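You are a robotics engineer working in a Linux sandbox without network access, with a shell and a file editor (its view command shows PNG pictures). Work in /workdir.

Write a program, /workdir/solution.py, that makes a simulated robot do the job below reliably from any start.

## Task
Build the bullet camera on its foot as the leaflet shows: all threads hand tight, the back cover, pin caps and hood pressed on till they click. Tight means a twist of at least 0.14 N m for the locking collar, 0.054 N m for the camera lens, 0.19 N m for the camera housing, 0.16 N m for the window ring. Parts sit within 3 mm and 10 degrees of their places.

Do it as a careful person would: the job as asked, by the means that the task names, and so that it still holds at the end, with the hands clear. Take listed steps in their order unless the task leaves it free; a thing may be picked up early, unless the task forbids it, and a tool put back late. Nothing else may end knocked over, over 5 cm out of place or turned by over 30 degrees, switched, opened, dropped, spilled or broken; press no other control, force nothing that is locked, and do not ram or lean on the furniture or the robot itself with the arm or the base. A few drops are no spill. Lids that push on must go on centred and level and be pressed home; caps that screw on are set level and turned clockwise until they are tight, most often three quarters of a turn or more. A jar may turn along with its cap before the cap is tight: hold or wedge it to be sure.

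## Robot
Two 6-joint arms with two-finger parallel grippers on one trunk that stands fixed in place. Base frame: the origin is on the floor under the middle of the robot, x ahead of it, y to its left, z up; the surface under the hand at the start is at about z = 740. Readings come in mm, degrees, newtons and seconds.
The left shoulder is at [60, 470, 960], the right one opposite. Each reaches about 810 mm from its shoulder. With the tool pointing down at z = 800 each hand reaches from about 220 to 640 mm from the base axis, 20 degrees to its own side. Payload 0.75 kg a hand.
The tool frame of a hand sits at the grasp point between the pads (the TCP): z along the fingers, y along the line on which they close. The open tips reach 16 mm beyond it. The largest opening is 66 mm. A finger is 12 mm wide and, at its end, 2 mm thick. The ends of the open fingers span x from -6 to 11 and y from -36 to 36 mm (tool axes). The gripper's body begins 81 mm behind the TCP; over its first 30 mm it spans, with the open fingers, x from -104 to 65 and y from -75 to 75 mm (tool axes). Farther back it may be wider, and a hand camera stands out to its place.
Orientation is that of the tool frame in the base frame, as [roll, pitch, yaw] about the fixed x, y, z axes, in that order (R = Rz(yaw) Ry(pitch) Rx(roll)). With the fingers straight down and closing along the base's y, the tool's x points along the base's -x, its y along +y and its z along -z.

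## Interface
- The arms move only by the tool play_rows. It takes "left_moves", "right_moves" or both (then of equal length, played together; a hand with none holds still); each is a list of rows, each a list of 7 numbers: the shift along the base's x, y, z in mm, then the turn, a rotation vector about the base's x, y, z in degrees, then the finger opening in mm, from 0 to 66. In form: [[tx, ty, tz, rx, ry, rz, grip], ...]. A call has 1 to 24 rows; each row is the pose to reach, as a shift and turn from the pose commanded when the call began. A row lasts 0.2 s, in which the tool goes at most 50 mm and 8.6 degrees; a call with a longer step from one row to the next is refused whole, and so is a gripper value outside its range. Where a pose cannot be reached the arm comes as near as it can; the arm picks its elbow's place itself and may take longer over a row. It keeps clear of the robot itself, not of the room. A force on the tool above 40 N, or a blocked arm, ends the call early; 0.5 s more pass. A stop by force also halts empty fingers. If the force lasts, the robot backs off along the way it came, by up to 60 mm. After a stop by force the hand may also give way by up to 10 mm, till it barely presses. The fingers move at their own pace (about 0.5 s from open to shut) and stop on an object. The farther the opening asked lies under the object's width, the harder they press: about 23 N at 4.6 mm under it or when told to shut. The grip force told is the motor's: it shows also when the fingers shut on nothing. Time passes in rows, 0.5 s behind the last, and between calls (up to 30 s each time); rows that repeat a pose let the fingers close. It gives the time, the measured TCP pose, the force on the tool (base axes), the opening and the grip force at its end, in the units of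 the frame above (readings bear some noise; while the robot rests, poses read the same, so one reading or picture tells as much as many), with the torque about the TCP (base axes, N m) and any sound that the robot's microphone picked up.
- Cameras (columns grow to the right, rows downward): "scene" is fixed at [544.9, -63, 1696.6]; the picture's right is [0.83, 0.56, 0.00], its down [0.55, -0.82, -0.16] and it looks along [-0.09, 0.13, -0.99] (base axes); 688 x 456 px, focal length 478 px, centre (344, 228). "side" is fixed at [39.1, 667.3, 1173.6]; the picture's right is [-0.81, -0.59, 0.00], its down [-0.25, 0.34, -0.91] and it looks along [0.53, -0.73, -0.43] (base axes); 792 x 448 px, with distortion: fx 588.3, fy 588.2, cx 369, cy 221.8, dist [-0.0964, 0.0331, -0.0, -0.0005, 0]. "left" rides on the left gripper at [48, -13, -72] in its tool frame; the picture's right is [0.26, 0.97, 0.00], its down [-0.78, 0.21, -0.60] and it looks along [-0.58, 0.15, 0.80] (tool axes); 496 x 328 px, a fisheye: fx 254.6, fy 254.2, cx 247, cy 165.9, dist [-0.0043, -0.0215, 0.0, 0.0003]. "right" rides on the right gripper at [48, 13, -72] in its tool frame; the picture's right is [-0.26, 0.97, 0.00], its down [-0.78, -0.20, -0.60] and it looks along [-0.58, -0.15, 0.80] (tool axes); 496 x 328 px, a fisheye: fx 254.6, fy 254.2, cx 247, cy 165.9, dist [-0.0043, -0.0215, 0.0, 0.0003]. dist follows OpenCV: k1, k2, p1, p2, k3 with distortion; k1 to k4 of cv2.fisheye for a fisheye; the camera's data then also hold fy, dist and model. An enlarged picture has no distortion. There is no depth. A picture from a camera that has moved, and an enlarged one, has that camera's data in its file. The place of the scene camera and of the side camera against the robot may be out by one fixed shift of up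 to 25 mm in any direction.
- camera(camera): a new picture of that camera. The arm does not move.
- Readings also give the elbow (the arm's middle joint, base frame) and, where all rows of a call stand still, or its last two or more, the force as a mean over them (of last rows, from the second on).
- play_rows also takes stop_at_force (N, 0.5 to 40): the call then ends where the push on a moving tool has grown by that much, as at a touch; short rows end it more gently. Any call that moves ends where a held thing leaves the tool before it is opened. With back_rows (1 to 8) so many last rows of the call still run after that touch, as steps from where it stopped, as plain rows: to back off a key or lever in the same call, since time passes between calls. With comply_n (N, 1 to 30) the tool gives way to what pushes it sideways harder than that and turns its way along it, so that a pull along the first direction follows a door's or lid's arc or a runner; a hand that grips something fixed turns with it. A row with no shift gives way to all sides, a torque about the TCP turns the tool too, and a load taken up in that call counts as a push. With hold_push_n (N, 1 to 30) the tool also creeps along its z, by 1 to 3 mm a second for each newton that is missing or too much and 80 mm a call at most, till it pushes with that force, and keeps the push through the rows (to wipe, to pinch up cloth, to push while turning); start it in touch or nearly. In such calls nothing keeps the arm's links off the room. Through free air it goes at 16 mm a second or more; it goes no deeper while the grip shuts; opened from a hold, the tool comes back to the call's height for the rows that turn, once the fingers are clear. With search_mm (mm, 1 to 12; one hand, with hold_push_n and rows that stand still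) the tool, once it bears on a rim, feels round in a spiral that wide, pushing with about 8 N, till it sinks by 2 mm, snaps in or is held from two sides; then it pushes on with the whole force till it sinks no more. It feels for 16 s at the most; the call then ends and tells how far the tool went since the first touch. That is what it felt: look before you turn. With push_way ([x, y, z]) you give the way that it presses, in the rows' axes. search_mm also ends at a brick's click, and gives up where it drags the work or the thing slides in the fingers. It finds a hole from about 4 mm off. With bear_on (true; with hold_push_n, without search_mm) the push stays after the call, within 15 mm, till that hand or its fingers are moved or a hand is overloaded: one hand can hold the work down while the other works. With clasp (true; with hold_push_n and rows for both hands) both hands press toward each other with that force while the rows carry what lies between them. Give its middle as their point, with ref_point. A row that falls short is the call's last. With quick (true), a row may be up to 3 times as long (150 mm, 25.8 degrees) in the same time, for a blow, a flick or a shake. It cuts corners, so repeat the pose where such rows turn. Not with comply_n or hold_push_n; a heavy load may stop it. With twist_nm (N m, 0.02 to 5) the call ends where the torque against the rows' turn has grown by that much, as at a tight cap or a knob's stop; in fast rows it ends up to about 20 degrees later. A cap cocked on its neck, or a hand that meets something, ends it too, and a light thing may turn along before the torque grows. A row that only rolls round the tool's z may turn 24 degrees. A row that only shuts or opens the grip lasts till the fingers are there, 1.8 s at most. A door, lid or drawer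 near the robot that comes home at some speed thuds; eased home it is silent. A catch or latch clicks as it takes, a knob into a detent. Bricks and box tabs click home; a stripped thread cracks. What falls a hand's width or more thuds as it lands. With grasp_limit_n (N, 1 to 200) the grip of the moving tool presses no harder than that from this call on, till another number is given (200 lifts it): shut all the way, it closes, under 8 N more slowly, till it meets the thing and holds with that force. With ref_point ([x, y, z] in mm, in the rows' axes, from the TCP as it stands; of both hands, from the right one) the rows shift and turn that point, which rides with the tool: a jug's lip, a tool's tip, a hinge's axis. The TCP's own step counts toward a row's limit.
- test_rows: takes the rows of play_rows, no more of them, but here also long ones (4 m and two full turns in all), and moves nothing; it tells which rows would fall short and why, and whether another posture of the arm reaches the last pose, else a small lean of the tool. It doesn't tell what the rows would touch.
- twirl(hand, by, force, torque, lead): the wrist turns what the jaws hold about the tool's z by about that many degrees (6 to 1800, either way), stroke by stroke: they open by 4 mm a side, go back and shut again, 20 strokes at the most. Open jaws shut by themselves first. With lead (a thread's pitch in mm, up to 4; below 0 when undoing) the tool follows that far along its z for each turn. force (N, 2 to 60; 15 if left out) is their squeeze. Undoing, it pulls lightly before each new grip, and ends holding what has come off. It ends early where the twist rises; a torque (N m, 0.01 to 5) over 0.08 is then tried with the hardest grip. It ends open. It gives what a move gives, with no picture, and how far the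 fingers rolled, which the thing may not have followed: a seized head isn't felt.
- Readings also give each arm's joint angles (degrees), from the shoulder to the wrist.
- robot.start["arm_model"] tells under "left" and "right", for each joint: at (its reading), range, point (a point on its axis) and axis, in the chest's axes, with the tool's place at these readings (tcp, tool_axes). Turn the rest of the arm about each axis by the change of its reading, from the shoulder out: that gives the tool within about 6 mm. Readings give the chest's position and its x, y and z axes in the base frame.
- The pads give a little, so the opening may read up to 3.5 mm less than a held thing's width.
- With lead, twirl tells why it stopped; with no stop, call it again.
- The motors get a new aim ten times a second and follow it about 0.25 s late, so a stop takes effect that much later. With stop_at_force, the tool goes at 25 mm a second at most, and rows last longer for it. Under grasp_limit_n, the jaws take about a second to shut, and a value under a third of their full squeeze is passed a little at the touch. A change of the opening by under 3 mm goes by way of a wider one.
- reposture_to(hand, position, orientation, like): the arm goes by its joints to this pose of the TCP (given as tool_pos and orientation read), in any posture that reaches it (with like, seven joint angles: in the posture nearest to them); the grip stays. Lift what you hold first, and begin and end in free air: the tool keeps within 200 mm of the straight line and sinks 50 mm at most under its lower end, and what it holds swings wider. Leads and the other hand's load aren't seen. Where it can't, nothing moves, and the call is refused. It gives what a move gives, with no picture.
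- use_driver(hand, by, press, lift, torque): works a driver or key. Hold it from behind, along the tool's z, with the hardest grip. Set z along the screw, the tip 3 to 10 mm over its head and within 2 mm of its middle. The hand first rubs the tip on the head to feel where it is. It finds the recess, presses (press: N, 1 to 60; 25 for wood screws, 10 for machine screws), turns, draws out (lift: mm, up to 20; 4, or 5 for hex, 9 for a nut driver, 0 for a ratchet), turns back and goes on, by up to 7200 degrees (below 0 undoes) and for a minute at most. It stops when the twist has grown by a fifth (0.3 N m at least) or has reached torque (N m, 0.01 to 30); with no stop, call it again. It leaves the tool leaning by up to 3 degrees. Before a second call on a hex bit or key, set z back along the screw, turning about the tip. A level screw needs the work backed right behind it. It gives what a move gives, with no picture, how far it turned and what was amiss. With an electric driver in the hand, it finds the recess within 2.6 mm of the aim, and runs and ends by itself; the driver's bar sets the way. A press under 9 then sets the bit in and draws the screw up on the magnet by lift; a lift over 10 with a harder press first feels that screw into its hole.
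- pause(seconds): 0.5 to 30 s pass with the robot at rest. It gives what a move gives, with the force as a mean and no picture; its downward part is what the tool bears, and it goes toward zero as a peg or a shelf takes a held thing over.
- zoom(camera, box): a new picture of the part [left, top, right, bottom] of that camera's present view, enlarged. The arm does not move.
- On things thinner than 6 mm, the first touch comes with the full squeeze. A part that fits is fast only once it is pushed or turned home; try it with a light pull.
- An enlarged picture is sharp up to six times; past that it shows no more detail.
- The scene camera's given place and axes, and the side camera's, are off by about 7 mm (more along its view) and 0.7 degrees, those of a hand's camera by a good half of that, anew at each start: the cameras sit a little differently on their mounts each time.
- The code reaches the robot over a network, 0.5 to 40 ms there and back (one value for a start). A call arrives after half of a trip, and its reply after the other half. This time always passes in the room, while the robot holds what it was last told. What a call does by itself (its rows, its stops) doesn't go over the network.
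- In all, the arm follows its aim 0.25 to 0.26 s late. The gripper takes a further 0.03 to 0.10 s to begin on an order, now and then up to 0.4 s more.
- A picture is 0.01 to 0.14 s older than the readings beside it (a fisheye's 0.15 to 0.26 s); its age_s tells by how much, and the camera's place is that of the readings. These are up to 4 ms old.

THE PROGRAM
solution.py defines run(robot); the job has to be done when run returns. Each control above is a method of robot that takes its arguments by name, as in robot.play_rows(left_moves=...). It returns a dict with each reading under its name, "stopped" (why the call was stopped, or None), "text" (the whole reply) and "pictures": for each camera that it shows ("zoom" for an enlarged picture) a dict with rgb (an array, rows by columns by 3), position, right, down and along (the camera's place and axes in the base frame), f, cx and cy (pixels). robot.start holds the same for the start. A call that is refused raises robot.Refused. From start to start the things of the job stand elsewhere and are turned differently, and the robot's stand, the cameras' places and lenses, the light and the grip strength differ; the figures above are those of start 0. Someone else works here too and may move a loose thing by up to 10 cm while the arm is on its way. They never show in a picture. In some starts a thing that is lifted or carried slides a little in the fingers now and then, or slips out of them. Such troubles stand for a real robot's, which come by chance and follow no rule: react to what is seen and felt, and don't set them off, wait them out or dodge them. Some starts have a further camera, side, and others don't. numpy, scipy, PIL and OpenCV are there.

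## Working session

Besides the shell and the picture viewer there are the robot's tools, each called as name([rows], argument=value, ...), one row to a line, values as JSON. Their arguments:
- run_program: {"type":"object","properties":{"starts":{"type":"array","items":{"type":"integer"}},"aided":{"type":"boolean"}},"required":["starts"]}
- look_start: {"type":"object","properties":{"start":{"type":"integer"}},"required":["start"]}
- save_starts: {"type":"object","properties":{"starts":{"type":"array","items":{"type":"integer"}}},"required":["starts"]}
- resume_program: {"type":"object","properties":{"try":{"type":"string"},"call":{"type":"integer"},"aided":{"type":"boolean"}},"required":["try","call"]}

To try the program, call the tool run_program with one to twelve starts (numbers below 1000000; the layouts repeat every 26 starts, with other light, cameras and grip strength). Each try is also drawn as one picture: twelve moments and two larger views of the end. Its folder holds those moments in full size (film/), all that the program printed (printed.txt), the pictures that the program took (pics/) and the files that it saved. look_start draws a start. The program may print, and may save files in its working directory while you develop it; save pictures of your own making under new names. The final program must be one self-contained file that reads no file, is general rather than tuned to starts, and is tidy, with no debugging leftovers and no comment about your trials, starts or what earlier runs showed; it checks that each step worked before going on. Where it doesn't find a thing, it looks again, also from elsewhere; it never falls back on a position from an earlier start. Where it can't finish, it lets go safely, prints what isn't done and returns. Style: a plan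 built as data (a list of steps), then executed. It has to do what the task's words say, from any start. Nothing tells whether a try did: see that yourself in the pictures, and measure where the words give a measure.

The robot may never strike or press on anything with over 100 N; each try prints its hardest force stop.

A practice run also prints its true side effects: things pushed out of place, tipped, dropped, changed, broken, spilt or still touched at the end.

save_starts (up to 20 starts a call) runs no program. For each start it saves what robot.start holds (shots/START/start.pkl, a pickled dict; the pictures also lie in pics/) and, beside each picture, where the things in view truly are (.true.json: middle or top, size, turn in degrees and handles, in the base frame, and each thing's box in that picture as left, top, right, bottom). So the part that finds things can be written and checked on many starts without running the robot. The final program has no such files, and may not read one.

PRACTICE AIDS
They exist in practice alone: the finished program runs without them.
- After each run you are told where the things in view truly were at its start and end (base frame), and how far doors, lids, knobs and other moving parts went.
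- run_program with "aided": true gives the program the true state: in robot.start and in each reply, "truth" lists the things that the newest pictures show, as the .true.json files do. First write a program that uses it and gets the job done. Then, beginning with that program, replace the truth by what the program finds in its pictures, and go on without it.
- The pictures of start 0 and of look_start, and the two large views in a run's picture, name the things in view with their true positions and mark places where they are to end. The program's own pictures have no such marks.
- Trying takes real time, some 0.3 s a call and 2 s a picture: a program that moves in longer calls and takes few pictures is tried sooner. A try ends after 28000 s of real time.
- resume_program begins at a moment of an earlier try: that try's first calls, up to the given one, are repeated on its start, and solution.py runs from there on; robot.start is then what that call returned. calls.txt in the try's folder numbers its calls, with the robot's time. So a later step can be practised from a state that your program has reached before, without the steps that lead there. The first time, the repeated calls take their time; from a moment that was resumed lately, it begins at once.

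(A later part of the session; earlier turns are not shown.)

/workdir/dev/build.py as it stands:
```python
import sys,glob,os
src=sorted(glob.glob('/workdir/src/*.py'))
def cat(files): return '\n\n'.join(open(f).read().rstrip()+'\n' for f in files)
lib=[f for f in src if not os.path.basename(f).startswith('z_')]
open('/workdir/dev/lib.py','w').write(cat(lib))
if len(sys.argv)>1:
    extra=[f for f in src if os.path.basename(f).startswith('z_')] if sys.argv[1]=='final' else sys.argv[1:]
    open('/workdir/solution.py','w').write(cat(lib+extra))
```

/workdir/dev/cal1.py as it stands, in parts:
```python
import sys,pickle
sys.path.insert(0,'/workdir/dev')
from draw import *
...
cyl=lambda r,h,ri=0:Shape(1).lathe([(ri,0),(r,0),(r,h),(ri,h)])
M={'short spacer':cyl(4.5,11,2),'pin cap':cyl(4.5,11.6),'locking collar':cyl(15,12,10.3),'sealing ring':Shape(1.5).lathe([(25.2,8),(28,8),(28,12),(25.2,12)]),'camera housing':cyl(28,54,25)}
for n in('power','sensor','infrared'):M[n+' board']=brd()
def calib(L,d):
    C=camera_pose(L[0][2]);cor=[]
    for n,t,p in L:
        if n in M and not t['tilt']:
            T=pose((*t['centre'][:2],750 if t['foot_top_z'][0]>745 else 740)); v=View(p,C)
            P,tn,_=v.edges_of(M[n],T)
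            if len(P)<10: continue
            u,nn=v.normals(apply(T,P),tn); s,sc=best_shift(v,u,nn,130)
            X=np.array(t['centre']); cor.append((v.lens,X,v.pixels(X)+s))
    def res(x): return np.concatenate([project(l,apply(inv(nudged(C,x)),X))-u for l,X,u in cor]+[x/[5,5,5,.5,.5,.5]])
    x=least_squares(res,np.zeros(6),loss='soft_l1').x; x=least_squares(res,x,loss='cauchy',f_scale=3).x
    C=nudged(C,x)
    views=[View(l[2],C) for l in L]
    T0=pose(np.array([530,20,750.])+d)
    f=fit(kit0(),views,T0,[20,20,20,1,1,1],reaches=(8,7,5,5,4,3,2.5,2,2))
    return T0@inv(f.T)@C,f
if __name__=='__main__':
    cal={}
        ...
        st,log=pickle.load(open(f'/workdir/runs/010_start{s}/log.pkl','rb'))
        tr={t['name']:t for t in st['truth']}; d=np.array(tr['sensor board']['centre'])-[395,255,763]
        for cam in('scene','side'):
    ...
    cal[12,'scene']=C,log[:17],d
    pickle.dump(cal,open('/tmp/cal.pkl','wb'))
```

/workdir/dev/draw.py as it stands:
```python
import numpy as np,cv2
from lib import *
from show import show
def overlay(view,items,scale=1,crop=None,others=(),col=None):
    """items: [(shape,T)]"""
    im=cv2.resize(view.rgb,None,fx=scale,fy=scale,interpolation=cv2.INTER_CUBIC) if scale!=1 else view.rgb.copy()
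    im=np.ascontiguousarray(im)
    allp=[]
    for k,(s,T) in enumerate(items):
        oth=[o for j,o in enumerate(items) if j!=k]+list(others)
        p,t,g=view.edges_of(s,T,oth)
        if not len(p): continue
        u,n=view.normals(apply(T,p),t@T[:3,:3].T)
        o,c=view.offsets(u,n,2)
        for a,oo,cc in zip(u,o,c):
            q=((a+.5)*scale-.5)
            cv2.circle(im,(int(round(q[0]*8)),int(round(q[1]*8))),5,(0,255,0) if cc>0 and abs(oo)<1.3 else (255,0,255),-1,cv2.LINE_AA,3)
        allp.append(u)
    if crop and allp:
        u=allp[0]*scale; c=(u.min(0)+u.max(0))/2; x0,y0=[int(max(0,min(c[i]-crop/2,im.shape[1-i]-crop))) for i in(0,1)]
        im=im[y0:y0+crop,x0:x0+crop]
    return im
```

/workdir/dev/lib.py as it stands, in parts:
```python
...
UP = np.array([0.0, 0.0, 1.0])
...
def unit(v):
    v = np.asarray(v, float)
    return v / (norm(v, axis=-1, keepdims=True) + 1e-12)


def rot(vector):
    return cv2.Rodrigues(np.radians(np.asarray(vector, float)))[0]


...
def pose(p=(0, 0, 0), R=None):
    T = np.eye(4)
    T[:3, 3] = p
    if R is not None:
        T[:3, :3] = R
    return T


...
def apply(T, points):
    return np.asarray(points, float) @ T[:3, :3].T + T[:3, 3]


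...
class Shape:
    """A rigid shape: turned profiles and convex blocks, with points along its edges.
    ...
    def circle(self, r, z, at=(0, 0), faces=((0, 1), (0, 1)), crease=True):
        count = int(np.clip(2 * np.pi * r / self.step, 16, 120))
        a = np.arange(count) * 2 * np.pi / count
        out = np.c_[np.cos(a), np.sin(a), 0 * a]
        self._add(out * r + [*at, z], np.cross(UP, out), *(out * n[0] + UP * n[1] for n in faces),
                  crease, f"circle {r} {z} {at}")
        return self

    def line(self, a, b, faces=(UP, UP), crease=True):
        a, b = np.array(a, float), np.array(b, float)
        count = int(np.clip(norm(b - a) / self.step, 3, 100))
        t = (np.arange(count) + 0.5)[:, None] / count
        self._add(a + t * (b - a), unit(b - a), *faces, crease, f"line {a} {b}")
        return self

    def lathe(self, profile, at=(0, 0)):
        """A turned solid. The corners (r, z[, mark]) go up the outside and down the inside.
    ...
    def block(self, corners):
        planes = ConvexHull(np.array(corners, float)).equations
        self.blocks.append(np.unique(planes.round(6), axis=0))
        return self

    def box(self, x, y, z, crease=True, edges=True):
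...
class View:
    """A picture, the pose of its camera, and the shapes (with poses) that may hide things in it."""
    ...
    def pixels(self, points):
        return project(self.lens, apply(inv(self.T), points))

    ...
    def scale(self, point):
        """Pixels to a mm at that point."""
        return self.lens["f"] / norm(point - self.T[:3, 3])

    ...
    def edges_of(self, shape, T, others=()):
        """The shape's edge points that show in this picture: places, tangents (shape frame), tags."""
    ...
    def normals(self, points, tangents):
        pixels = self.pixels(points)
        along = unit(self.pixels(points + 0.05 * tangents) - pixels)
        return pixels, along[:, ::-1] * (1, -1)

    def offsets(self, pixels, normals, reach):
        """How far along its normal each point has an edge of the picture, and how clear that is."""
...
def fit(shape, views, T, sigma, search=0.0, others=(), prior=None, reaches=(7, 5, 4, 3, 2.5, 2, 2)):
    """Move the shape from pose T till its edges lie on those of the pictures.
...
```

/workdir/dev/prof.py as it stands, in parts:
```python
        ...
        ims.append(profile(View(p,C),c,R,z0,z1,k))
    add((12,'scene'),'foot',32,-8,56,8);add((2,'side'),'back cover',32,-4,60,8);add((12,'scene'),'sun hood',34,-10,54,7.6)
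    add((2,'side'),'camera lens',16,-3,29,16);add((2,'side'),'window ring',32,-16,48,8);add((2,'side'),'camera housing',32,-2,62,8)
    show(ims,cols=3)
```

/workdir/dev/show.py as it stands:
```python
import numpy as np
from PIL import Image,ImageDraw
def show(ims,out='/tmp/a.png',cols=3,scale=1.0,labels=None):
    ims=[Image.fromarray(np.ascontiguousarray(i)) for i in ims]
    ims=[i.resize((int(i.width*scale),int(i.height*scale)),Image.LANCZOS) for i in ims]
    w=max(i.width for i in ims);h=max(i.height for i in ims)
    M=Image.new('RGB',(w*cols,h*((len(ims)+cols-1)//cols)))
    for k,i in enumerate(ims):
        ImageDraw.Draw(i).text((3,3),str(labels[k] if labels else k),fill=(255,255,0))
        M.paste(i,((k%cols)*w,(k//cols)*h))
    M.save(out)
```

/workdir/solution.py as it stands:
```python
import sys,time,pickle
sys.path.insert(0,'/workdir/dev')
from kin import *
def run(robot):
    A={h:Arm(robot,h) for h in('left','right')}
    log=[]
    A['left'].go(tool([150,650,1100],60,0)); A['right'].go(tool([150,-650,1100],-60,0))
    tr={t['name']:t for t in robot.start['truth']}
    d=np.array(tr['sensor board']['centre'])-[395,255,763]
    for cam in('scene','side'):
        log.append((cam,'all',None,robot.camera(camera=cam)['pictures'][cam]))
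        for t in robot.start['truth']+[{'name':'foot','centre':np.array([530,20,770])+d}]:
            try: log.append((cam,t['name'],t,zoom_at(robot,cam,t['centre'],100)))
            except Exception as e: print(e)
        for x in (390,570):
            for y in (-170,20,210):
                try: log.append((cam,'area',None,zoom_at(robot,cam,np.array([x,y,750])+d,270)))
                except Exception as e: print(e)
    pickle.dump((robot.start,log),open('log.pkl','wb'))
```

View /tmp/a.png

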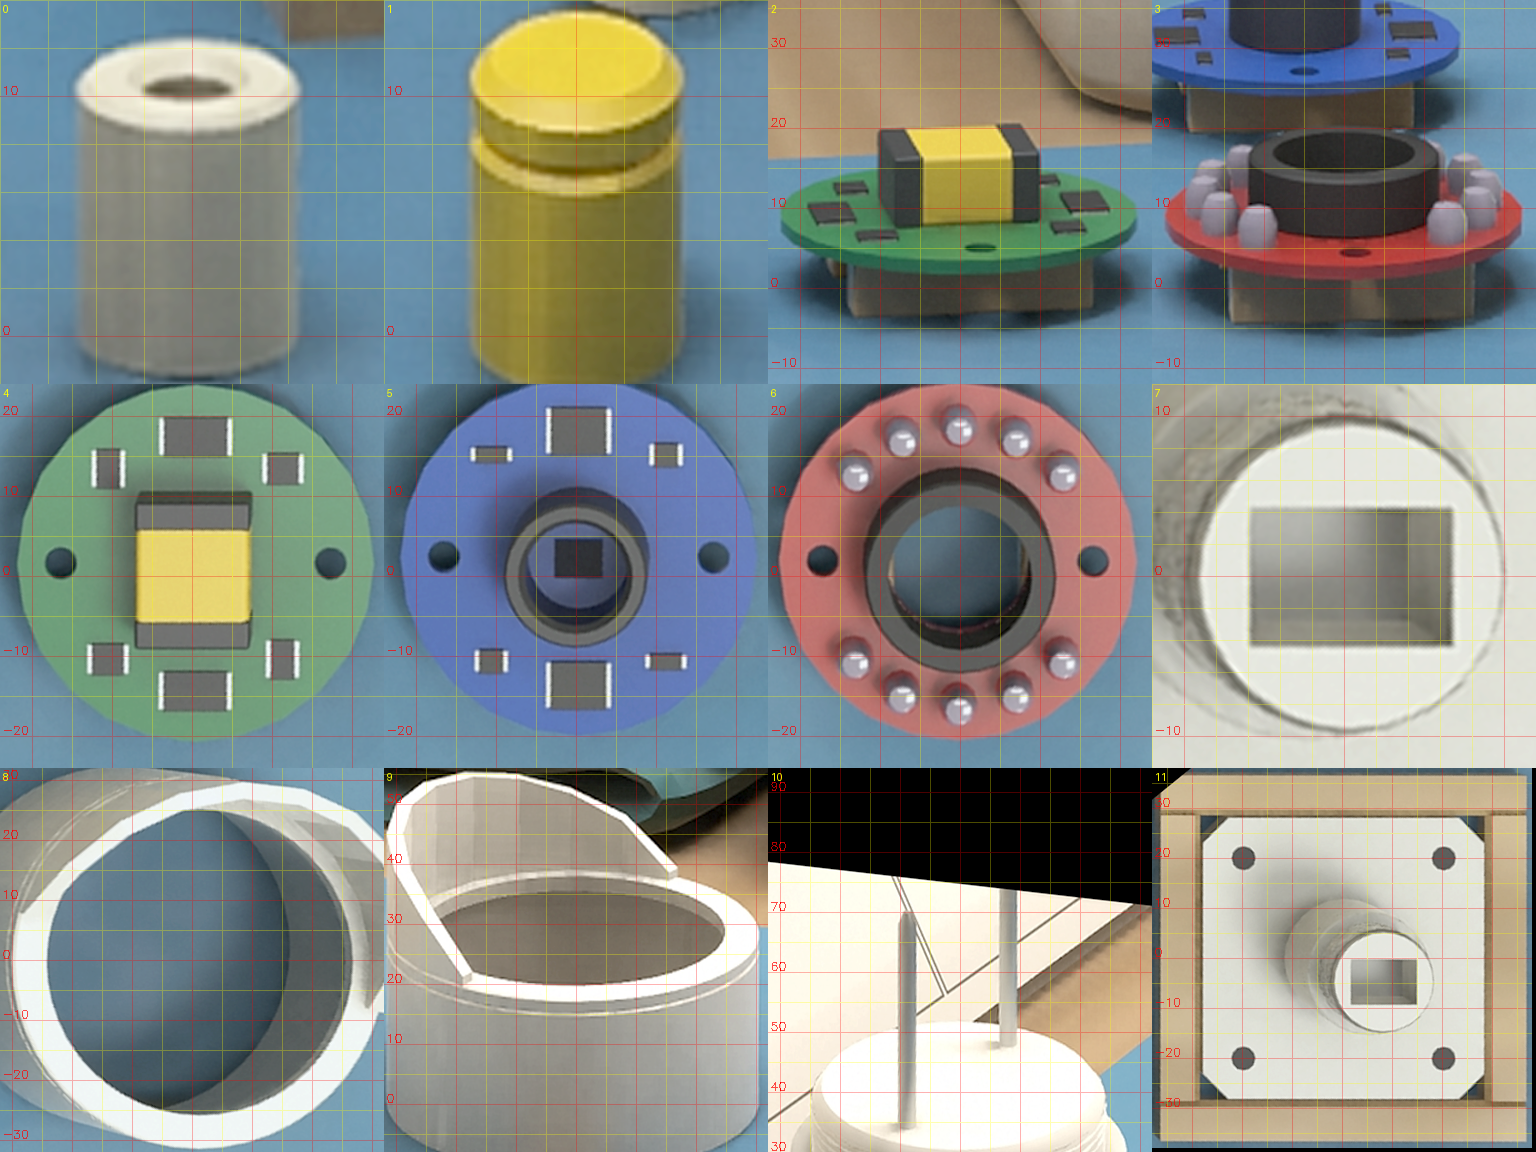

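```bash
cd /workdir
cat > src/c_parts.py <<'E'
# ---------------------------------------------------------------- the kit
# A part's frame has z along its axis, from its lowest face up. The kit's frame lies on the mat
# under the foot, with x towards the leaflet.

CREASE, HIDDEN = "crease", "hidden"
PINS = ((0, -17), (0, 17))
MAT = (-210, 110), (-300, 300)
TABLE = -10.0


def tube(r, z0, z1, bore=0.0, mark=()):
    return [(bore, z0), (r, z0), (r, z1, *mark), (bore, z1, *mark)]


def foot_shape():
    s = Shape().box((-28, 28), (-28, 28), (0, 8), edges=False)
    s.lathe([(0, 8), (12, 8, CREASE), (12, 29.6), (9.9, 30, HIDDEN), (9.9, 40.5, HIDDEN), (9.5, 42, CREASE), (0, 42)])
    corners = [(4.3, 6.3, 42), (-4.3, 6.3, 42), (-4.3, -6.3, 42), (4.3, -6.3, 42)]
    for i, at in enumerate(itertools.product((-20, 20), repeat=2)):
        s.circle(2.25, 8, at).line(corners[i - 1], corners[i])
    return s


def cover_shape():
    s = Shape().box((-4, 4), (-6, 6), (0, 24))
    s.lathe([(0, 24), (28, 24), (28, 29, CREASE), (24.5, 29, HIDDEN), (24.5, 39.7), (23.3, 41), (0, 41)])
    for at in PINS:
        s.lathe([(0, 41), (1.5, 41, CREASE), (1.5, 73.5), (0.5, 76), (0, 76)], at)
    return s


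def board_shape():
    s = Shape().lathe(tube(22.3, 0, 1.6))
    for at in PINS:
        s.circle(1.95, 1.6, at)
    return s


def power_shape():
    s = board_shape().box((-9, 9), (-7, 7), (1.6, 9.6))
    for x in (-5.6, 5.6):
        s.line((x, -7, 9.6), (x, 7, 9.6))
    return s


def hood_shape():
    s = Shape().lathe([(28.4, 0), (31, 0), (31, 28.5), (25, 28.5, CREASE), (25, 26.3), (28.4, 26.3, HIDDEN)])
    arc = np.radians(np.linspace(-90, 90, 13))
    rim = np.c_[np.cos(arc), np.sin(arc), 0 * arc]
    top = 30 + 17 * rim[:, 0]
    for i in range(12):
        s.block([r * rim[j] + UP * z for r in (29, 30.8) for j in (i, i + 1) for z in (28.5, top[j])])
        out = unit(rim[i] + rim[i + 1])
        s.line(31 * rim[i] + UP * top[i], 31 * rim[i + 1] + UP * top[i + 1], (out, UP), False)
        s.line(29 * rim[i] + UP * top[i], 29 * rim[i + 1] + UP * top[i + 1], (-out, UP), False)
    return s


def kit_shape():
    s = Shape(2.5).box(*MAT, (TABLE, 0), edges=False)
    corners = [(MAT[0][i], MAT[1][j], 0) for i, j in ((0, 0), (1, 0), (1, 1), (0, 1))]
    for i in range(4):
        s.line(corners[i - 1], corners[i])
    for (x, y), (a, b), height in NESTS:
        s.box((x - a, x + a), (y - b, y + b), (0, height))
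    for y in (222, 246):
        s.box((14, 76), (y - 3, y + 3), (0, 8))
    return s


NESTS = (((0, 0), (36.4, 36.4), 6.5), ((20, 125), (10, 12), 14.0), ((-75, -85), (12, 12), 4.0))

SHAPES = {
    "kit": kit_shape(),
    "foot": foot_shape(),
    "collar": Shape().lathe([(10.3, 0), (14.9, 0), (14.9, 12, CREASE), (10.3, 12, CREASE)]),
    "cover": cover_shape(),
    "seal": Shape().lathe(tube(28, 0, 4, 25.2)),
    "power": power_shape(),
    "sensor": board_shape().lathe([(6.3, 1.6), (8.8, 1.6, CREASE), (8.8, 9.6, CREASE), (7, 9.6, CREASE)]),
    "infrared": board_shape().lathe([(9, 1.6), (12, 1.6, CREASE), (12, 8.6, CREASE), (9, 8.6, CREASE)]),
    "spacer": Shape(0.8).lathe([(1.9, 0), (4.5, 0), (4.5, 10.5, CREASE), (2.5, 10.5, HIDDEN), (1.9, 9.9, CREASE)]),
    "cap": Shape(0.8).lathe([(0, 0), (4.5, 0), (4.5, 11, CREASE), (3.6, 12), (0, 12)]),
    "lens": Shape(1).lathe([(0, 0), (5.9, 0), (5.9, 6, HIDDEN), (8, 6), (8, 25), (7, 26), (0, 26)]),
    "housing": Shape(2).lathe([(25, 0), (28, 0), (28, 54, CREASE), (26, 54, HIDDEN), (25, 53, CREASE)]),
    "window": Shape().lathe([(21, 0), (24.5, 0), (24.5, 7, HIDDEN), (28, 7), (28, 16, CREASE), (21, 16, CREASE)]),
    "hood": hood_shape(),
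}
E
python dev/build.py; cat > dev/resid.py <<'E'
import sys,pickle,collections
sys.path.insert(0,'/workdir/dev')
from draw import *
NAME={'sealing ring':'seal','power board':'power','sensor board':'sensor','infrared board':'infrared','short spacer':'spacer','locking collar':'collar','back cover':'cover','camera lens':'lens','pin cap':'cap','camera housing':'housing','window ring':'window','sun hood':'hood','foot':'foot','foot plate':'foot'}
class Resid:
    def __init__(s): s.d=collections.defaultdict(list); s.n=collections.Counter()
    def add(s,name,view,T,others=(),mm=1.2):
        sh=SHAPES[name]; P,t,g=view.edges_of(sh,T,others)
        if not len(P): return
        X=apply(T,P); u,n=view.normals(X,t@T[:3,:3].T); sc=view.scale(X.mean(0)); o,c=view.offsets(u,n,max(2,mm*sc))
        for tag in set(g):
            m=(g==tag); nm=sh.tags[tag]; s.n[name,nm]+=m.sum(); m&=c>0.2
            if not m.any(): continue
            if nm.startswith('line'):
                k=np.abs(t[m][0]).argmax(); D=[np.tile(np.eye(3)[j],(m.sum(),1)) for j in range(3) if j!=k]
            else:
                at=np.array(eval(nm[nm.index('('):])); D=[unit(np.c_[P[m,:2]-at,0*P[m,0]]),np.tile(UP,(m.sum(),1))]
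            J=np.stack([((view.pixels(X[m]+.01*d@T[:3,:3].T)-u[m])*n[m]).sum(1)*100 for d in D],1)
            s.d[name,nm].append(np.c_[J,o[m]]/sc)
    def report(s,names=None):
        from scipy.optimize import least_squares
        for k,v in sorted(s.d.items()):
            if names and k[0] not in names: continue
            A=np.vstack(v)
            if len(A)<12: continue
            x=least_squares(lambda x:np.r_[A[:,:2]@x-A[:,2],x*.05],[0,0],loss='cauchy',f_scale=.12).x
            r=A[:,:2]@x-A[:,2]
            print(f'{k[0]:8s} {k[1][:52]:52s} n={len(A):4d}/{s.n[k]:4d} d={x.round(2)} mad={np.median(abs(r)):.2f}')
def truth_pose(t):
    z=t['foot_top_z'][0]; z=750 if 748<z<752 else z
    return pose((*t['centre'][:2],z),rot([0,0,t['yaw']+90]))
if __name__=='__main__':
    cal=pickle.load(open('/tmp/cal.pkl','rb')); R=Resid(); ims={}
    for s,keys in((2,('scene','side')),(16,('scene','side')),(12,('scene',)),(4,('scene',))):
        d=cal[s,'scene'][2]; K=pose(np.array([530,20,750.])+d)
        for i,(n,t,p) in enumerate(cal[s,'scene'][1]):
            V=[View(cal[s,k][1][i][2],cal[s,k][0]) for k in keys]
            if n=='area':
                for v in V: R.add('kit',v,K,mm=2.5)
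                continue
            if n!='foot' and t['tilt']: continue
            T=K if n=='foot' else truth_pose(t)
            f=fit(SHAPES[NAME[n]],V,T,[.5,.5,.02,.02,.02,1],others=[(SHAPES['kit'],K)]*(n!='foot'))
            for v in V:
                if f.share>.3: R.add(NAME[n],v,f.T); R.add('kit',v,K,mm=2.5)
            if s==2: ims[n]=overlay(V[1],[(SHAPES[NAME[n]],f.T)],crop=340)
    R.report(sys.argv[1:]); show(list(ims.values()),cols=5)
E
python dev/resid.py
```

```text
cap      circle 3.6 12.0 (0, 0)                               n=  74/  82 d=[-0.72  0.44] mad=0.13
cap      circle 4.5 0.0 (0, 0)                                n= 152/ 179 d=[-0.16  0.14] mad=0.15
cap      circle 4.5 11.0 (0, 0)                               n= 256/ 270 d=[0.02 0.18] mad=0.16
cap      wall 4.5 0.0 (0, 0)                                  n= 280/ 286 d=[-0.11  0.  ] mad=0.19
collar   circle 10.3 0.0 (0, 0)                               n=  29/  37 d=[ 1.06 -3.57] mad=0.32
collar   circle 10.3 12.0 (0, 0)                              n= 258/ 258 d=[0.09 0.16] mad=0.08
collar   circle 14.9 0.0 (0, 0)                               n= 162/ 166 d=[-0.04  0.02] mad=0.13
collar   circle 14.9 12.0 (0, 0)                              n= 372/ 372 d=[ 0.08 -0.14] mad=0.16
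collar   wall 14.9 0.0 (0, 0)                                 n=  96/  96 d=[-0.08  0.  ] mad=0.23
cover    circle 1.5 41.0 (0, -17)                             n=  25/  31 d=[-0.33  0.09] mad=0.06
cover    circle 1.5 41.0 (0, 17)                              n=  32/  33 d=[-0.17  0.14] mad=0.04
cover    circle 23.3 41.0 (0, 0)                              n= 137/ 137 d=[-0.34  0.2 ] mad=0.05
cover    circle 24.5 39.7 (0, 0)                              n=  89/  89 d=[ 0.23 -1.05] mad=0.16
cover    circle 28.0 24.0 (0, 0)                              n= 226/ 229 d=[-0.28  0.94] mad=0.10
cover    circle 28.0 29.0 (0, 0)                              n= 423/ 423 d=[0.06 1.18] mad=0.08
cover    line [ 4. -6.  0.] [ 4. -6. 24.]                     n=  20/  21 d=[-0.02 -0.02] mad=0.02
cover    line [-4.  6.  0.] [-4.  6. 24.]                     n=  25/  30 d=[0.03 0.12] mad=0.04
cover    line [-4. -6.  0.] [-4.  6.  0.]                     n=  16/  16 d=[ 1.45 -0.21] mad=0.01
cover    line [-4. -6.  0.] [-4. -6. 24.]                     n=  26/  28 d=[0.   0.08] mad=0.04
cover    line [4. 6. 0.] [ 4.  6. 24.]                        n=  25/  26 d=[ 0.19 -0.01] mad=0.15
cover    wall 1.5 41.0 (0, -17)                               n= 165/ 165 d=[-0.  0.] mad=0.04
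cover    wall 1.5 41.0 (0, 17)                                n= 138/ 138 d=[-0. -0.] mad=0.04
cover    wall 28.0 24.0 (0, 0)                                n=  28/  30 d=[0.03 0.  ] mad=0.12
foot     circle 12.0 29.6 (0, 0)                              n=  69/  70 d=[0.08 0.16] mad=0.09
foot     circle 12.0 8.0 (0, 0)                               n= 115/ 130 d=[-0.2 -0. ] mad=0.08
foot     circle 2.25 8 (-20, -20)                             n=  82/  96 d=[-0.01 -0.81] mad=0.09
foot     circle 2.25 8 (-20, 20)                              n=  78/  96 d=[ 0.01 -0.83] mad=0.11
foot     circle 2.25 8 (20, -20)                              n=  59/  70 d=[ 0.02 -0.69] mad=0.10
foot     circle 2.25 8 (20, 20)                               n=  67/  84 d=[ 0.04 -0.73] mad=0.09
foot     circle 9.5 42.0 (0, 0)                               n= 224/ 224 d=[-0.1   0.16] mad=0.11
foot     line [ 4.3  6.3 42. ] [-4.3  6.3 42. ]               n=  28/  28 d=[0.03 0.21] mad=0.05
foot     line [ 4.3 -6.3 42. ] [ 4.3  6.3 42. ]               n=  48/  48 d=[0.04 0.11] mad=0.06
foot     line [-4.3  6.3 42. ] [-4.3 -6.3 42. ]               n=  48/  48 d=[-0.05  0.11] mad=0.05
foot     line [-4.3 -6.3 42. ] [ 4.3 -6.3 42. ]               n=  30/  30 d=[-0.12  0.12] mad=0.07
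foot     wall 12.0 8.0 (0, 0)                                 n= 151/ 168 d=[ 0.01 -0.  ] mad=0.14
hood     circle 25.0 26.3 (0, 0)                              n= 202/ 226 d=[ 0.85 -0.07] mad=0.17
hood     circle 25.0 28.5 (0, 0)                              n= 415/ 429 d=[-0.03  0.3 ] mad=0.32
hood     circle 28.4 0.0 (0, 0)                               n=  81/  86 d=[-0.04  2.72] mad=0.06
hood     circle 31.0 0.0 (0, 0)                               n= 284/ 320 d=[-0.45  0.03] mad=0.18
hood     circle 31.0 28.5 (0, 0)                              n= 199/ 200 d=[0.15 0.21] mad=0.13
hood     line [  8.0233904  -29.94370061  34.39992377] [ 15.5 n=  18/  19 d=[1.88 2.12] mad=0.19
hood     line [ 1.89820254e-15 -3.10000000e+01  3.00000000e+0 n=  13/  18 d=[-1.28 -0.43] mad=0.17
hood     line [ 15.5        -26.84678752  38.5       ] [ 21.9 n=  14/  15 d=[2.24 2.23] mad=0.14
hood     line [ 21.92031022 -21.92031022  42.02081528] [ 26.8 n=  14/  15 d=[ 1.34 -0.03] mad=0.26
hood     line [ 25.11473671 -14.5         44.72243186] [28.01 n=  13/  15 d=[-1.15 -0.06] mad=0.16
hood     line [15.5        26.84678752 38.5       ] [ 8.02339 n=  12/  13 d=[-0.09  1.1 ] mad=0.10
hood     line [25.11473671 14.5        44.72243186] [20.50609 n=  17/  24 d=[-0.37  0.18] mad=0.47
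hood     line [28.01184896  7.50575231 46.42073905] [25.11473 n=  16/  20 d=[-0.95 -0.02] mad=0.11
hood     line [28.01184896 -7.50575231 46.42073905] [29.  0.  n=  15/  15 d=[-1.34 -0.53] mad=0.06
hood     line [29.  0. 47.] [28.01184896  7.50575231 46.42073 n=  18/  20 d=[-0.79 -0.33] mad=0.06
hood     wall 31.0 0.0 (0, 0)                                 n= 226/ 228 d=[ 0.03 -0.  ] mad=0.08
housing  circle 25.0 53.0 (0, 0)                              n= 176/ 198 d=[-0.05  0.07] mad=0.05
housing  circle 28.0 0.0 (0, 0)                               n= 185/ 198 d=[-0.32 -0.12] mad=0.22
housing  circle 28.0 54.0 (0, 0)                              n= 337/ 357 d=[ 0.13 -0.03] mad=0.12
housing  wall 28.0 0.0 (0, 0)                                 n= 266/ 267 d=[0.04 0.  ] mad=0.07
infrared circle 1.95 1.6 (0, -17)                             n=  64/  64 d=[-0.02  0.02] mad=0.04
infrared circle 1.95 1.6 (0, 17)                              n=  64/  64 d=[-0.02 -0.  ] mad=0.05
infrared circle 12.0 1.6 (0, 0)                               n= 120/ 133 d=[0.01 0.22] mad=0.04
infrared circle 12.0 8.6 (0, 0)                               n= 299/ 300 d=[-0.03  0.04] mad=0.09
infrared circle 22.3 0.0 (0, 0)                               n= 241/ 243 d=[-0.12 -0.12] mad=0.05
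infrared circle 22.3 1.6 (0, 0)                               n= 222/ 227 d=[0.04 0.03] mad=0.07
infrared circle 9.0 1.6 (0, 0)                                n=  48/  50 d=[-0.01  0.03] mad=0.06
infrared circle 9.0 8.6 (0, 0)                                n= 219/ 222 d=[-0.12  0.44] mad=0.05
infrared wall 12.0 1.6 (0, 0)                                 n=  47/  48 d=[-0.01  0.  ] mad=0.05
infrared wall 22.3 0.0 (0, 0)                                 n=  24/  24 d=[0.05 0.  ] mad=0.11
kit      line [ 10. 113.   0.] [ 10. 113.  14.]               n= 137/ 137 d=[ 0.68 -0.3 ] mad=0.05
kit      line [ 10. 113.   0.] [ 10. 137.   0.]               n= 156/ 245 d=[ 0.67 -0.14] mad=0.06
kit      line [ 10. 113.   0.] [ 30. 113.   0.]               n=  91/ 104 d=[ 1.28 -0.29] mad=0.06
kit      line [ 10. 113.  14.] [ 10. 137.  14.]               n= 209/ 306 d=[0.32 0.17] mad=0.09
kit      line [ 10. 113.  14.] [ 30. 113.  14.]               n= 259/ 272 d=[-0.14  0.04] mad=0.06
kit      line [ 10. 137.   0.] [ 10. 137.  14.]               n=  78/ 138 d=[0.03 0.39] mad=0.07
kit      line [ 10. 137.   0.] [ 30. 137.   0.]               n= 108/ 108 d=[-0.82 -0.24] mad=0.04
kit      line [ 10. 137.  14.] [ 30. 137.  14.]               n= 222/ 253 d=[-0.17  0.13] mad=0.06
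kit      line [ 110. -300.    0.] [110. 300.   0.]            n=1680/1900 d=[-0.13 -0.37] mad=0.17
kit      line [ 14. 219.   0.] [ 14. 219.   8.]               n=  37/  82 d=[0.26 1.55] mad=0.10
kit      line [ 14. 219.   0.] [ 14. 225.   0.]               n=  30/  75 d=[-0.22  0.43] mad=0.22
kit      line [ 14. 219.   0.] [ 76. 219.   0.]               n= 179/ 337 d=[ 1.72 -0.2 ] mad=0.06
kit      line [ 14. 219.   8.] [ 14. 225.   8.]               n=  42/  91 d=[ 0.31 -0.4 ] mad=0.07
kit      line [ 14. 219.   8.] [ 76. 219.   8.]               n= 449/ 652 d=[ 0.88 -0.26] mad=0.06
kit      line [ 14. 225.   0.] [ 14. 225.   8.]               n=  38/  75 d=[-0.09  1.42] mad=0.07
kit      line [ 14. 225.   0.] [ 76. 225.   0.]               n= 228/ 257 d=[-0.02 -0.44] mad=0.09
kit      line [ 14. 225.   8.] [ 76. 225.   8.]               n= 489/ 642 d=[ 0.8  -0.16] mad=0.11
kit      line [ 14. 243.   0.] [ 14. 243.   8.]               n=  49/  81 d=[-0.02  1.96] mad=0.13
kit      line [ 14. 243.   0.] [ 14. 249.   0.]               n=  29/  75 d=[-1.38  2.01] mad=0.13
kit      line [ 14. 243.   0.] [ 76. 243.   0.]               n=  45/  76 d=[0.92 0.07] mad=0.81
kit      line [ 14. 243.   8.] [ 14. 249.   8.]               n=  50/  87 d=[ 0.34 -0.49] mad=0.12
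kit      line [ 14. 243.   8.] [ 76. 243.   8.]               n= 575/ 634 d=[ 0.89 -0.31] mad=0.13
kit      line [ 14. 249.   0.] [ 14. 249.   8.]               n=  36/  75 d=[-0.08  1.37] mad=0.08
kit      line [ 14. 249.   0.] [ 76. 249.   0.]               n= 232/ 239 d=[ 0.05 -0.46] mad=0.07
kit      line [ 14. 249.   8.] [ 76. 249.   8.]               n= 575/ 630 d=[ 0.75 -0.1 ] mad=0.39
kit      line [ 30. 113.   0.] [ 30. 113.  14.]               n=  65/  98 d=[0.16 0.09] mad=0.20
kit      line [ 30. 113.   0.] [ 30. 137.   0.]               n=  62/  63 d=[-0.22 -0.67] mad=1.09
kit      line [ 30. 113.  14.] [ 30. 137.  14.]               n= 293/ 298 d=[0.17 0.18] mad=0.12
kit      line [ 30. 137.   0.] [ 30. 137.  14.]               n=  75/ 101 d=[ 0.01 -0.19] mad=0.03
kit      line [ 36.4 -36.4   0. ] [ 36.4 -36.4   6.5]         n=  44/  57 d=[-0.75 -1.56] mad=0.85
kit      line [ 36.4 -36.4   0. ] [36.4 36.4  0. ]            n= 249/ 251 d=[-0.17  3.  ] mad=0.03
kit      line [ 36.4 -36.4   6.5] [36.4 36.4  6.5]            n= 840/1038 d=[0.46 1.  ] mad=0.09
kit      line [ 76. 219.   0.] [ 76. 219.   8.]               n=  27/  39 d=[ 0.04 -0.02] mad=0.04
kit      line [ 76. 219.   8.] [ 76. 225.   8.]               n=  61/  72 d=[0.31 0.11] mad=0.23
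kit      line [ 76. 225.   0.] [ 76. 225.   8.]               n=  12/  33 d=[ 0.94 -0.19] mad=0.08
kit      line [ 76. 243.   0.] [ 76. 243.   8.]               n=  14/  28 d=[-0.64 -1.48] mad=0.24
kit      line [ 76. 243.   8.] [ 76. 249.   8.]               n=  59/  69 d=[ 0.25 -0.65] mad=0.10
kit      line [ 76. 249.   0.] [ 76. 249.   8.]               n=  28/  30 d=[ 11.72 -13.65] mad=0.04
kit      line [-210.  300.    0.] [-210. -300.    0.]         n=1672/2037 d=[ 0.19 -0.53] mad=0.12
kit      line [-210. -300.    0.] [ 110. -300.    0.]         n=1623/1912 d=[-0.01 -0.01] mad=0.05
kit      line [-36.4  36.4   0. ] [-36.4  36.4   6.5]         n=  90/ 101 d=[ 0.16 -0.14] mad=0.11
kit      line [-36.4  36.4   0. ] [36.4 36.4  0. ]            n= 387/ 608 d=[-1.5  -0.72] mad=0.05
kit      line [-36.4  36.4   6.5] [36.4 36.4  6.5]            n= 773/1058 d=[-0.02  0.67] mad=0.05
kit      line [-36.4 -36.4   0. ] [ 36.4 -36.4   0. ]         n= 277/ 277 d=[18.24 -7.17] mad=0.04
kit      line [-36.4 -36.4   0. ] [-36.4  36.4   0. ]         n= 863/ 863 d=[ 1.11 -1.06] mad=0.11
kit      line [-36.4 -36.4   0. ] [-36.4 -36.4   6.5]         n=  78/  93 d=[ 0.09 -0.55] mad=0.27
kit      line [-36.4 -36.4   6.5] [ 36.4 -36.4   6.5]         n=1145/1175 d=[-0.61  0.65] mad=0.07
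kit      line [-36.4 -36.4   6.5] [-36.4  36.4   6.5]         n=1176/1188 d=[-0.2   0.96] mad=0.14
kit      line [-63. -73.   0.] [-63. -73.   4.]               n=  61/  99 d=[-0.66  1.89] mad=0.12
kit      line [-63. -97.   0.] [-63. -73.   0.]               n= 112/ 113 d=[-1.93 -6.29] mad=0.19
kit      line [-63. -97.   0.] [-63. -97.   4.]               n=  60/  70 d=[-0.17  0.06] mad=0.07
kit      line [-63. -97.   4.] [-63. -73.   4.]               n= 373/ 385 d=[-0.3   1.53] mad=0.16
kit      line [-87. -73.   0.] [-63. -73.   0.]               n= 279/ 279 d=[-0.59  0.15] mad=0.07
kit      line [-87. -73.   0.] [-87. -73.   4.]               n=  90/ 115 d=[ 0.29 -0.78] mad=0.15
kit      line [-87. -73.   4.] [-63. -73.   4.]               n= 371/ 374 d=[-0.47  1.15] mad=0.11
kit      line [-87. -97.   0.] [-63. -97.   0.]               n= 107/ 107 d=[14.91 -6.23] mad=0.03
kit      line [-87. -97.   0.] [-87. -73.   0.]               n= 278/ 278 d=[ 2.91 -3.53] mad=0.12
kit      line [-87. -97.   0.] [-87. -97.   4.]               n=  71/  90 d=[ 0.22 -0.14] mad=0.12
kit      line [-87. -97.   4.] [-63. -97.   4.]               n= 351/ 354 d=[-0.36  1.15] mad=0.10
kit      line [-87. -97.   4.] [-87. -73.   4.]               n= 341/ 342 d=[-0.04  1.54] mad=0.10
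kit      line [110. 300.   0.] [-210.  300.    0.]            n=1880/2017 d=[-0.98 -0.21] mad=0.13
kit      line [36.4 36.4  0. ] [36.4 36.4  6.5]               n=  29/  63 d=[0.26 0.48] mad=0.06
lens     circle 5.9 0.0 (0, 0)                                n=  79/  81 d=[0.06 0.26] mad=0.34
lens     circle 7.0 26.0 (0, 0)                               n=  65/  65 d=[-0.36  0.36] mad=0.09
lens     circle 8.0 25.0 (0, 0)                               n=  40/  40 d=[ 0.07 -0.31] mad=0.13
lens     circle 8.0 6.0 (0, 0)                                n= 100/ 114 d=[0.16 0.16] mad=0.22
lens     wall 5.9 0.0 (0, 0)                                  n=  29/  32 d=[-0.01  0.  ] mad=0.04
lens     wall 8.0 6.0 (0, 0)                                  n= 188/ 190 d=[0.02 0.  ] mad=0.09
power    circle 1.95 1.6 (0, -17)                             n=  67/  71 d=[0.01 0.  ] mad=0.04
power    circle 1.95 1.6 (0, 17)                              n=  64/  64 d=[ 0.   -0.01] mad=0.03
power    circle 22.3 0.0 (0, 0)                               n= 229/ 235 d=[-0.1  -0.14] mad=0.05
power    circle 22.3 1.6 (0, 0)                               n= 251/ 253 d=[ 0.03 -0.01] mad=0.04
power    line [ 5.6 -7.   9.6] [5.6 7.  9.6]                  n=  49/  54 d=[0.2 0.8] mad=0.03
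power    line [ 9.  -7.   1.6] [ 9.  -7.   9.6]               n=  19/  20 d=[ 0.05 -0.34] mad=0.05
power    line [ 9.  -7.   1.6] [9.  7.  1.6]                  n=  18/  18 d=[ 0.14 -0.23] mad=0.00
power    line [ 9.  -7.   9.6] [9.  7.  9.6]                  n=  54/  54 d=[-0.    0.83] mad=0.05
power    line [-5.6 -7.   9.6] [-5.6  7.   9.6]               n=  54/  54 d=[-0.08  0.72] mad=0.02
power    line [-9.   7.   1.6] [-9.   7.   9.6]               n=  20/  20 d=[-0.17 -0.17] mad=0.01
power    line [-9.   7.   1.6] [9.  7.  1.6]                  n=  24/  24 d=[-0.1   0.39] mad=0.10
power    line [-9.   7.   9.6] [9.  7.  9.6]                  n=  70/  72 d=[-0.11  0.6 ] mad=0.08
power    line [-9.  -7.   1.6] [ 9.  -7.   1.6]               n=  36/  36 d=[-0.03  0.05] mad=0.02
power    line [-9.  -7.   1.6] [-9.   7.   1.6]               n=  35/  36 d=[-0.13  0.13] mad=0.03
power    line [-9.  -7.   1.6] [-9.  -7.   9.6]               n=  24/  25 d=[-0.27  0.07] mad=0.08
power    line [-9.  -7.   9.6] [ 9.  -7.   9.6]               n=  68/  72 d=[-0.05  0.47] mad=0.10
power    line [-9.  -7.   9.6] [-9.   7.   9.6]               n=  50/  54 d=[0.2 0.2] mad=0.04
power    line [9.  7.  1.6] [9.  7.  9.6]                     n=  20/  20 d=[0.03 0.12] mad=0.03
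power    wall 22.3 0.0 (0, 0)                                 n=  24/  24 d=[0.02 0.  ] mad=0.05
seal     circle 25.2 0.0 (0, 0)                               n= 230/ 261 d=[-0.03 -0.04] mad=0.07
seal     circle 25.2 4.0 (0, 0)                               n= 276/ 297 d=[-0.34  0.02] mad=0.10
seal     circle 28.0 0.0 (0, 0)                               n= 199/ 251 d=[-0.07  0.2 ] mad=0.14
seal     circle 28.0 4.0 (0, 0)                               n= 343/ 375 d=[-0.05 -0.05] mad=0.07
seal     wall 28.0 0.0 (0, 0)                                 n=  18/  20 d=[0.08 0.  ] mad=0.09
sensor   circle 1.95 1.6 (0, -17)                             n=  68/  68 d=[-0.    0.01] mad=0.04
sensor   circle 1.95 1.6 (0, 17)                              n=  64/  64 d=[-0.01 -0.03] mad=0.04
sensor   circle 22.3 0.0 (0, 0)                               n= 245/ 247 d=[-0.11 -0.16] mad=0.07
sensor   circle 22.3 1.6 (0, 0)                               n= 256/ 257 d=[0.02 0.01] mad=0.03
sensor   circle 6.3 1.6 (0, 0)                                n=  31/  32 d=[0.   0.05] mad=0.04
sensor   circle 7.0 9.6 (0, 0)                                n= 174/ 174 d=[0.11 0.4 ] mad=0.10
sensor   circle 8.8 1.6 (0, 0)                                n=  98/  98 d=[0.18 0.19] mad=0.07
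sensor   circle 8.8 9.6 (0, 0)                                n= 211/ 216 d=[0.18 0.03] mad=0.08
sensor   wall 22.3 0.0 (0, 0)                                 n=  24/  24 d=[0.03 0.  ] mad=0.05
sensor   wall 8.8 1.6 (0, 0)                                  n=  60/  60 d=[0.13 0.  ] mad=0.04
spacer   circle 1.9 9.9 (0, 0)                                n= 217/ 276 d=[-0.02  0.4 ] mad=0.09
spacer   circle 4.5 0.0 (0, 0)                                n= 355/ 383 d=[0.04 0.07] mad=0.16
spacer   circle 4.5 10.5 (0, 0)                               n= 785/ 840 d=[0.12 0.14] mad=0.11
spacer   wall 4.5 0.0 (0, 0)                                  n= 572/ 624 d=[0.06 0.  ] mad=0.09
window   circle 21.0 0.0 (0, 0)                               n=  41/ 115 d=[ 1.01 -0.44] mad=0.26
window   circle 21.0 16.0 (0, 0)                              n= 509/ 522 d=[0.19 0.2 ] mad=0.18
window   circle 24.5 0.0 (0, 0)                               n= 185/ 189 d=[-0.66  0.2 ] mad=0.31
window   circle 28.0 16.0 (0, 0)                              n= 679/ 702 d=[-0.03 -0.04] mad=0.15
window   circle 28.0 7.0 (0, 0)                               n= 295/ 311 d=[-0.29 -0.48] mad=0.24
window   wall 28.0 7.0 (0, 0)                                 n=  72/  72 d=[-0.04 -0.  ] mad=0.09
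```

```bash
cd /workdir && python - <<'E'
import re
p='src/c_parts.py'; s=open(p).read()
s=s.replace('''box((-28, 28), (-28, 28), (0, 8), edges=False)
    s.lathe([(0, 8), (12, 8, CREASE), (12, 29.6)''','''box((-28, 28), (-28, 28), (0, 7), edges=False)
    s.lathe([(0, 7), (12, 7), (12, 29.7)''').replace('s.circle(2.25, 8, at)','s.circle(2.25, 7.2, at)').replace('(9.5, 42, CREASE)','(9.4, 42, CREASE)')
s=s.replace('''(-6, 6), (0, 24))
    s.lathe([(0, 24), (28, 24), (28, 29, CREASE), (24.5, 29, HIDDEN), (24.5, 39.7), (23.3, 41), (0, 41)])''','''(-6, 6), (0, 25))
    s.lathe([(0, 25), (27.8, 25), (27.8, 25.3, HIDDEN), (28, 25.4), (28, 30, CREASE), (24.7, 30, HIDDEN), (24.7, 39), (23, 41), (0, 41)])''')
s=s.replace("(1.5, 41, CREASE)","(1.5, 41)")
s=s.replace("(1.6, 9.6))\n    for x in (-5.6, 5.6):\n        s.line((x, -7, 9.6), (x, 7, 9.6))","(1.6, 10.1))\n    for x in (-5.7, 5.7):\n        s.line((x, -7, 10.3), (x, 7, 10.3))")
s=s.replace("(222, 246)","(223, 247)").replace("(36.4, 36.4), 6.5)","(36.5, 36.5), 7.2)").replace("(12, 12), 4.0)","(12.2, 12.2), 5.2)").replace("(10, 12), 14.0","(10.2, 12.2), 14.0")
s=s.replace("(8.8, 1.6, CREASE), (8.8, 9.6, CREASE), (7, 9.6, CREASE)","(9, 1.6, CREASE), (9, 9.6, CREASE), (7.1, 10, CREASE)")
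s=s.replace("(12, 8.6, CREASE), (9, 8.6, CREASE)","(12, 8.6, CREASE), (9, 9, CREASE)")
s=s.replace("(4.5, 10.5, CREASE), (2.5, 10.5, HIDDEN), (1.9, 9.9, CREASE)","(4.5, 10.7, CREASE), (2.5, 11, HIDDEN), (1.9, 10.3, CREASE)")
s=s.replace("(4.5, 11, CREASE), (3.6, 12), (0, 12)","(4.5, 11.2, CREASE), (3.3, 12.2), (0, 12.2)")
open(p,'w').write(s)
E
python dev/build.py; cat runs/005_start0/solution.py; cat > /tmp/v.py <<'E'
import sys,pickle
sys.path.insert(0,'/workdir/dev')
from draw import *
st,log=pickle.load(open('/workdir/runs/005_start0/log.pkl','rb'))
show([l[3]['rgb'] for l in log[:13]],cols=5,scale=.62)
print({k:v for k,v in log[0][3].items() if k!='rgb'})
E
python /tmp/v.py
```

```text
import sys,time,pickle
sys.path.insert(0,'/workdir/dev')
from kin import *
def run(robot):
    t0=time.time()
    A={h:Arm(robot,h) for h in('left','right')}
    tr={t['name']:t for t in robot.start['truth']}
    d=np.array(tr['sensor board']['centre'])-[395,255,763]
    foot=np.array([530,20,790])+d
    log=[]
    for h,sg in(('left',1),('right',-1)):
        a=A[h]; o=A['right' if h=='left' else 'left']
        o.go(tool([300,-sg*350,1020],0,0))
        for p,yaw,tilt,roll in [((350,150,1000),0,0,0),((400,200,950),-40,0,0),((400,200,950),-40,0,90),((400,200,950),-40,0,-90),((330,50,950),-50,15,0),((450,100,930),-45,20,0),((480,70,900),-45,30,0),((500,50,880),-45,35,0),((500,50,880),-15,35,0),((500,50,880),-75,35,0),((480,70,900),-45,30,0),((450,250,900),-20,0,0),((300,250,900),-20,0,0)]:
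            T=tool([p[0],sg*p[1],p[2]],sg*yaw,tilt,sg*roll)
            r=a.go(T); r=a.go(T)
            qc=a.chain.ik(T,a.q); F=a.chain.fk(a.q)
            print(h,p,yaw,tilt,roll,'err',(a.T[:3,3]-T[:3,3]).round(1),rotvec(a.T[:3,:3]@T[:3,:3].T).round(1),'q',a.q,'dq',(qc-a.q).round(2),'fkerr',(F[:3,3]-a.T[:3,3]).round(1),r[h+'_force'],r[h+'_moment'])
            pic=robot.camera(camera=h)['pictures'][h]
            log.append((h,T,{k:v for k,v in r.items() if k!='truth'},pic))
        a.go(tool([300,sg*350,1020],0,0))
    pickle.dump((robot.start,log),open('log.pkl','wb'))
    print('wall',t0,time.time()-t0,r['time'])
{'position': array([ 299.2,  137.6, 1073.8]), 'right': array([-0.255 ,  0.967 ,  0.0012]), 'down': array([0.778 , 0.2044, 0.594 ]), 'along': array([ 0.5742,  0.1523, -0.8044]), 'f': 254.6, 'cx': 247.0, 'cy': 165.9, 'fy': 254.2, 'dist': array([-0.0043, -0.0215,  0.    ,  0.0003]), 'model': 'fisheye', 'age_s': 0.204}
```

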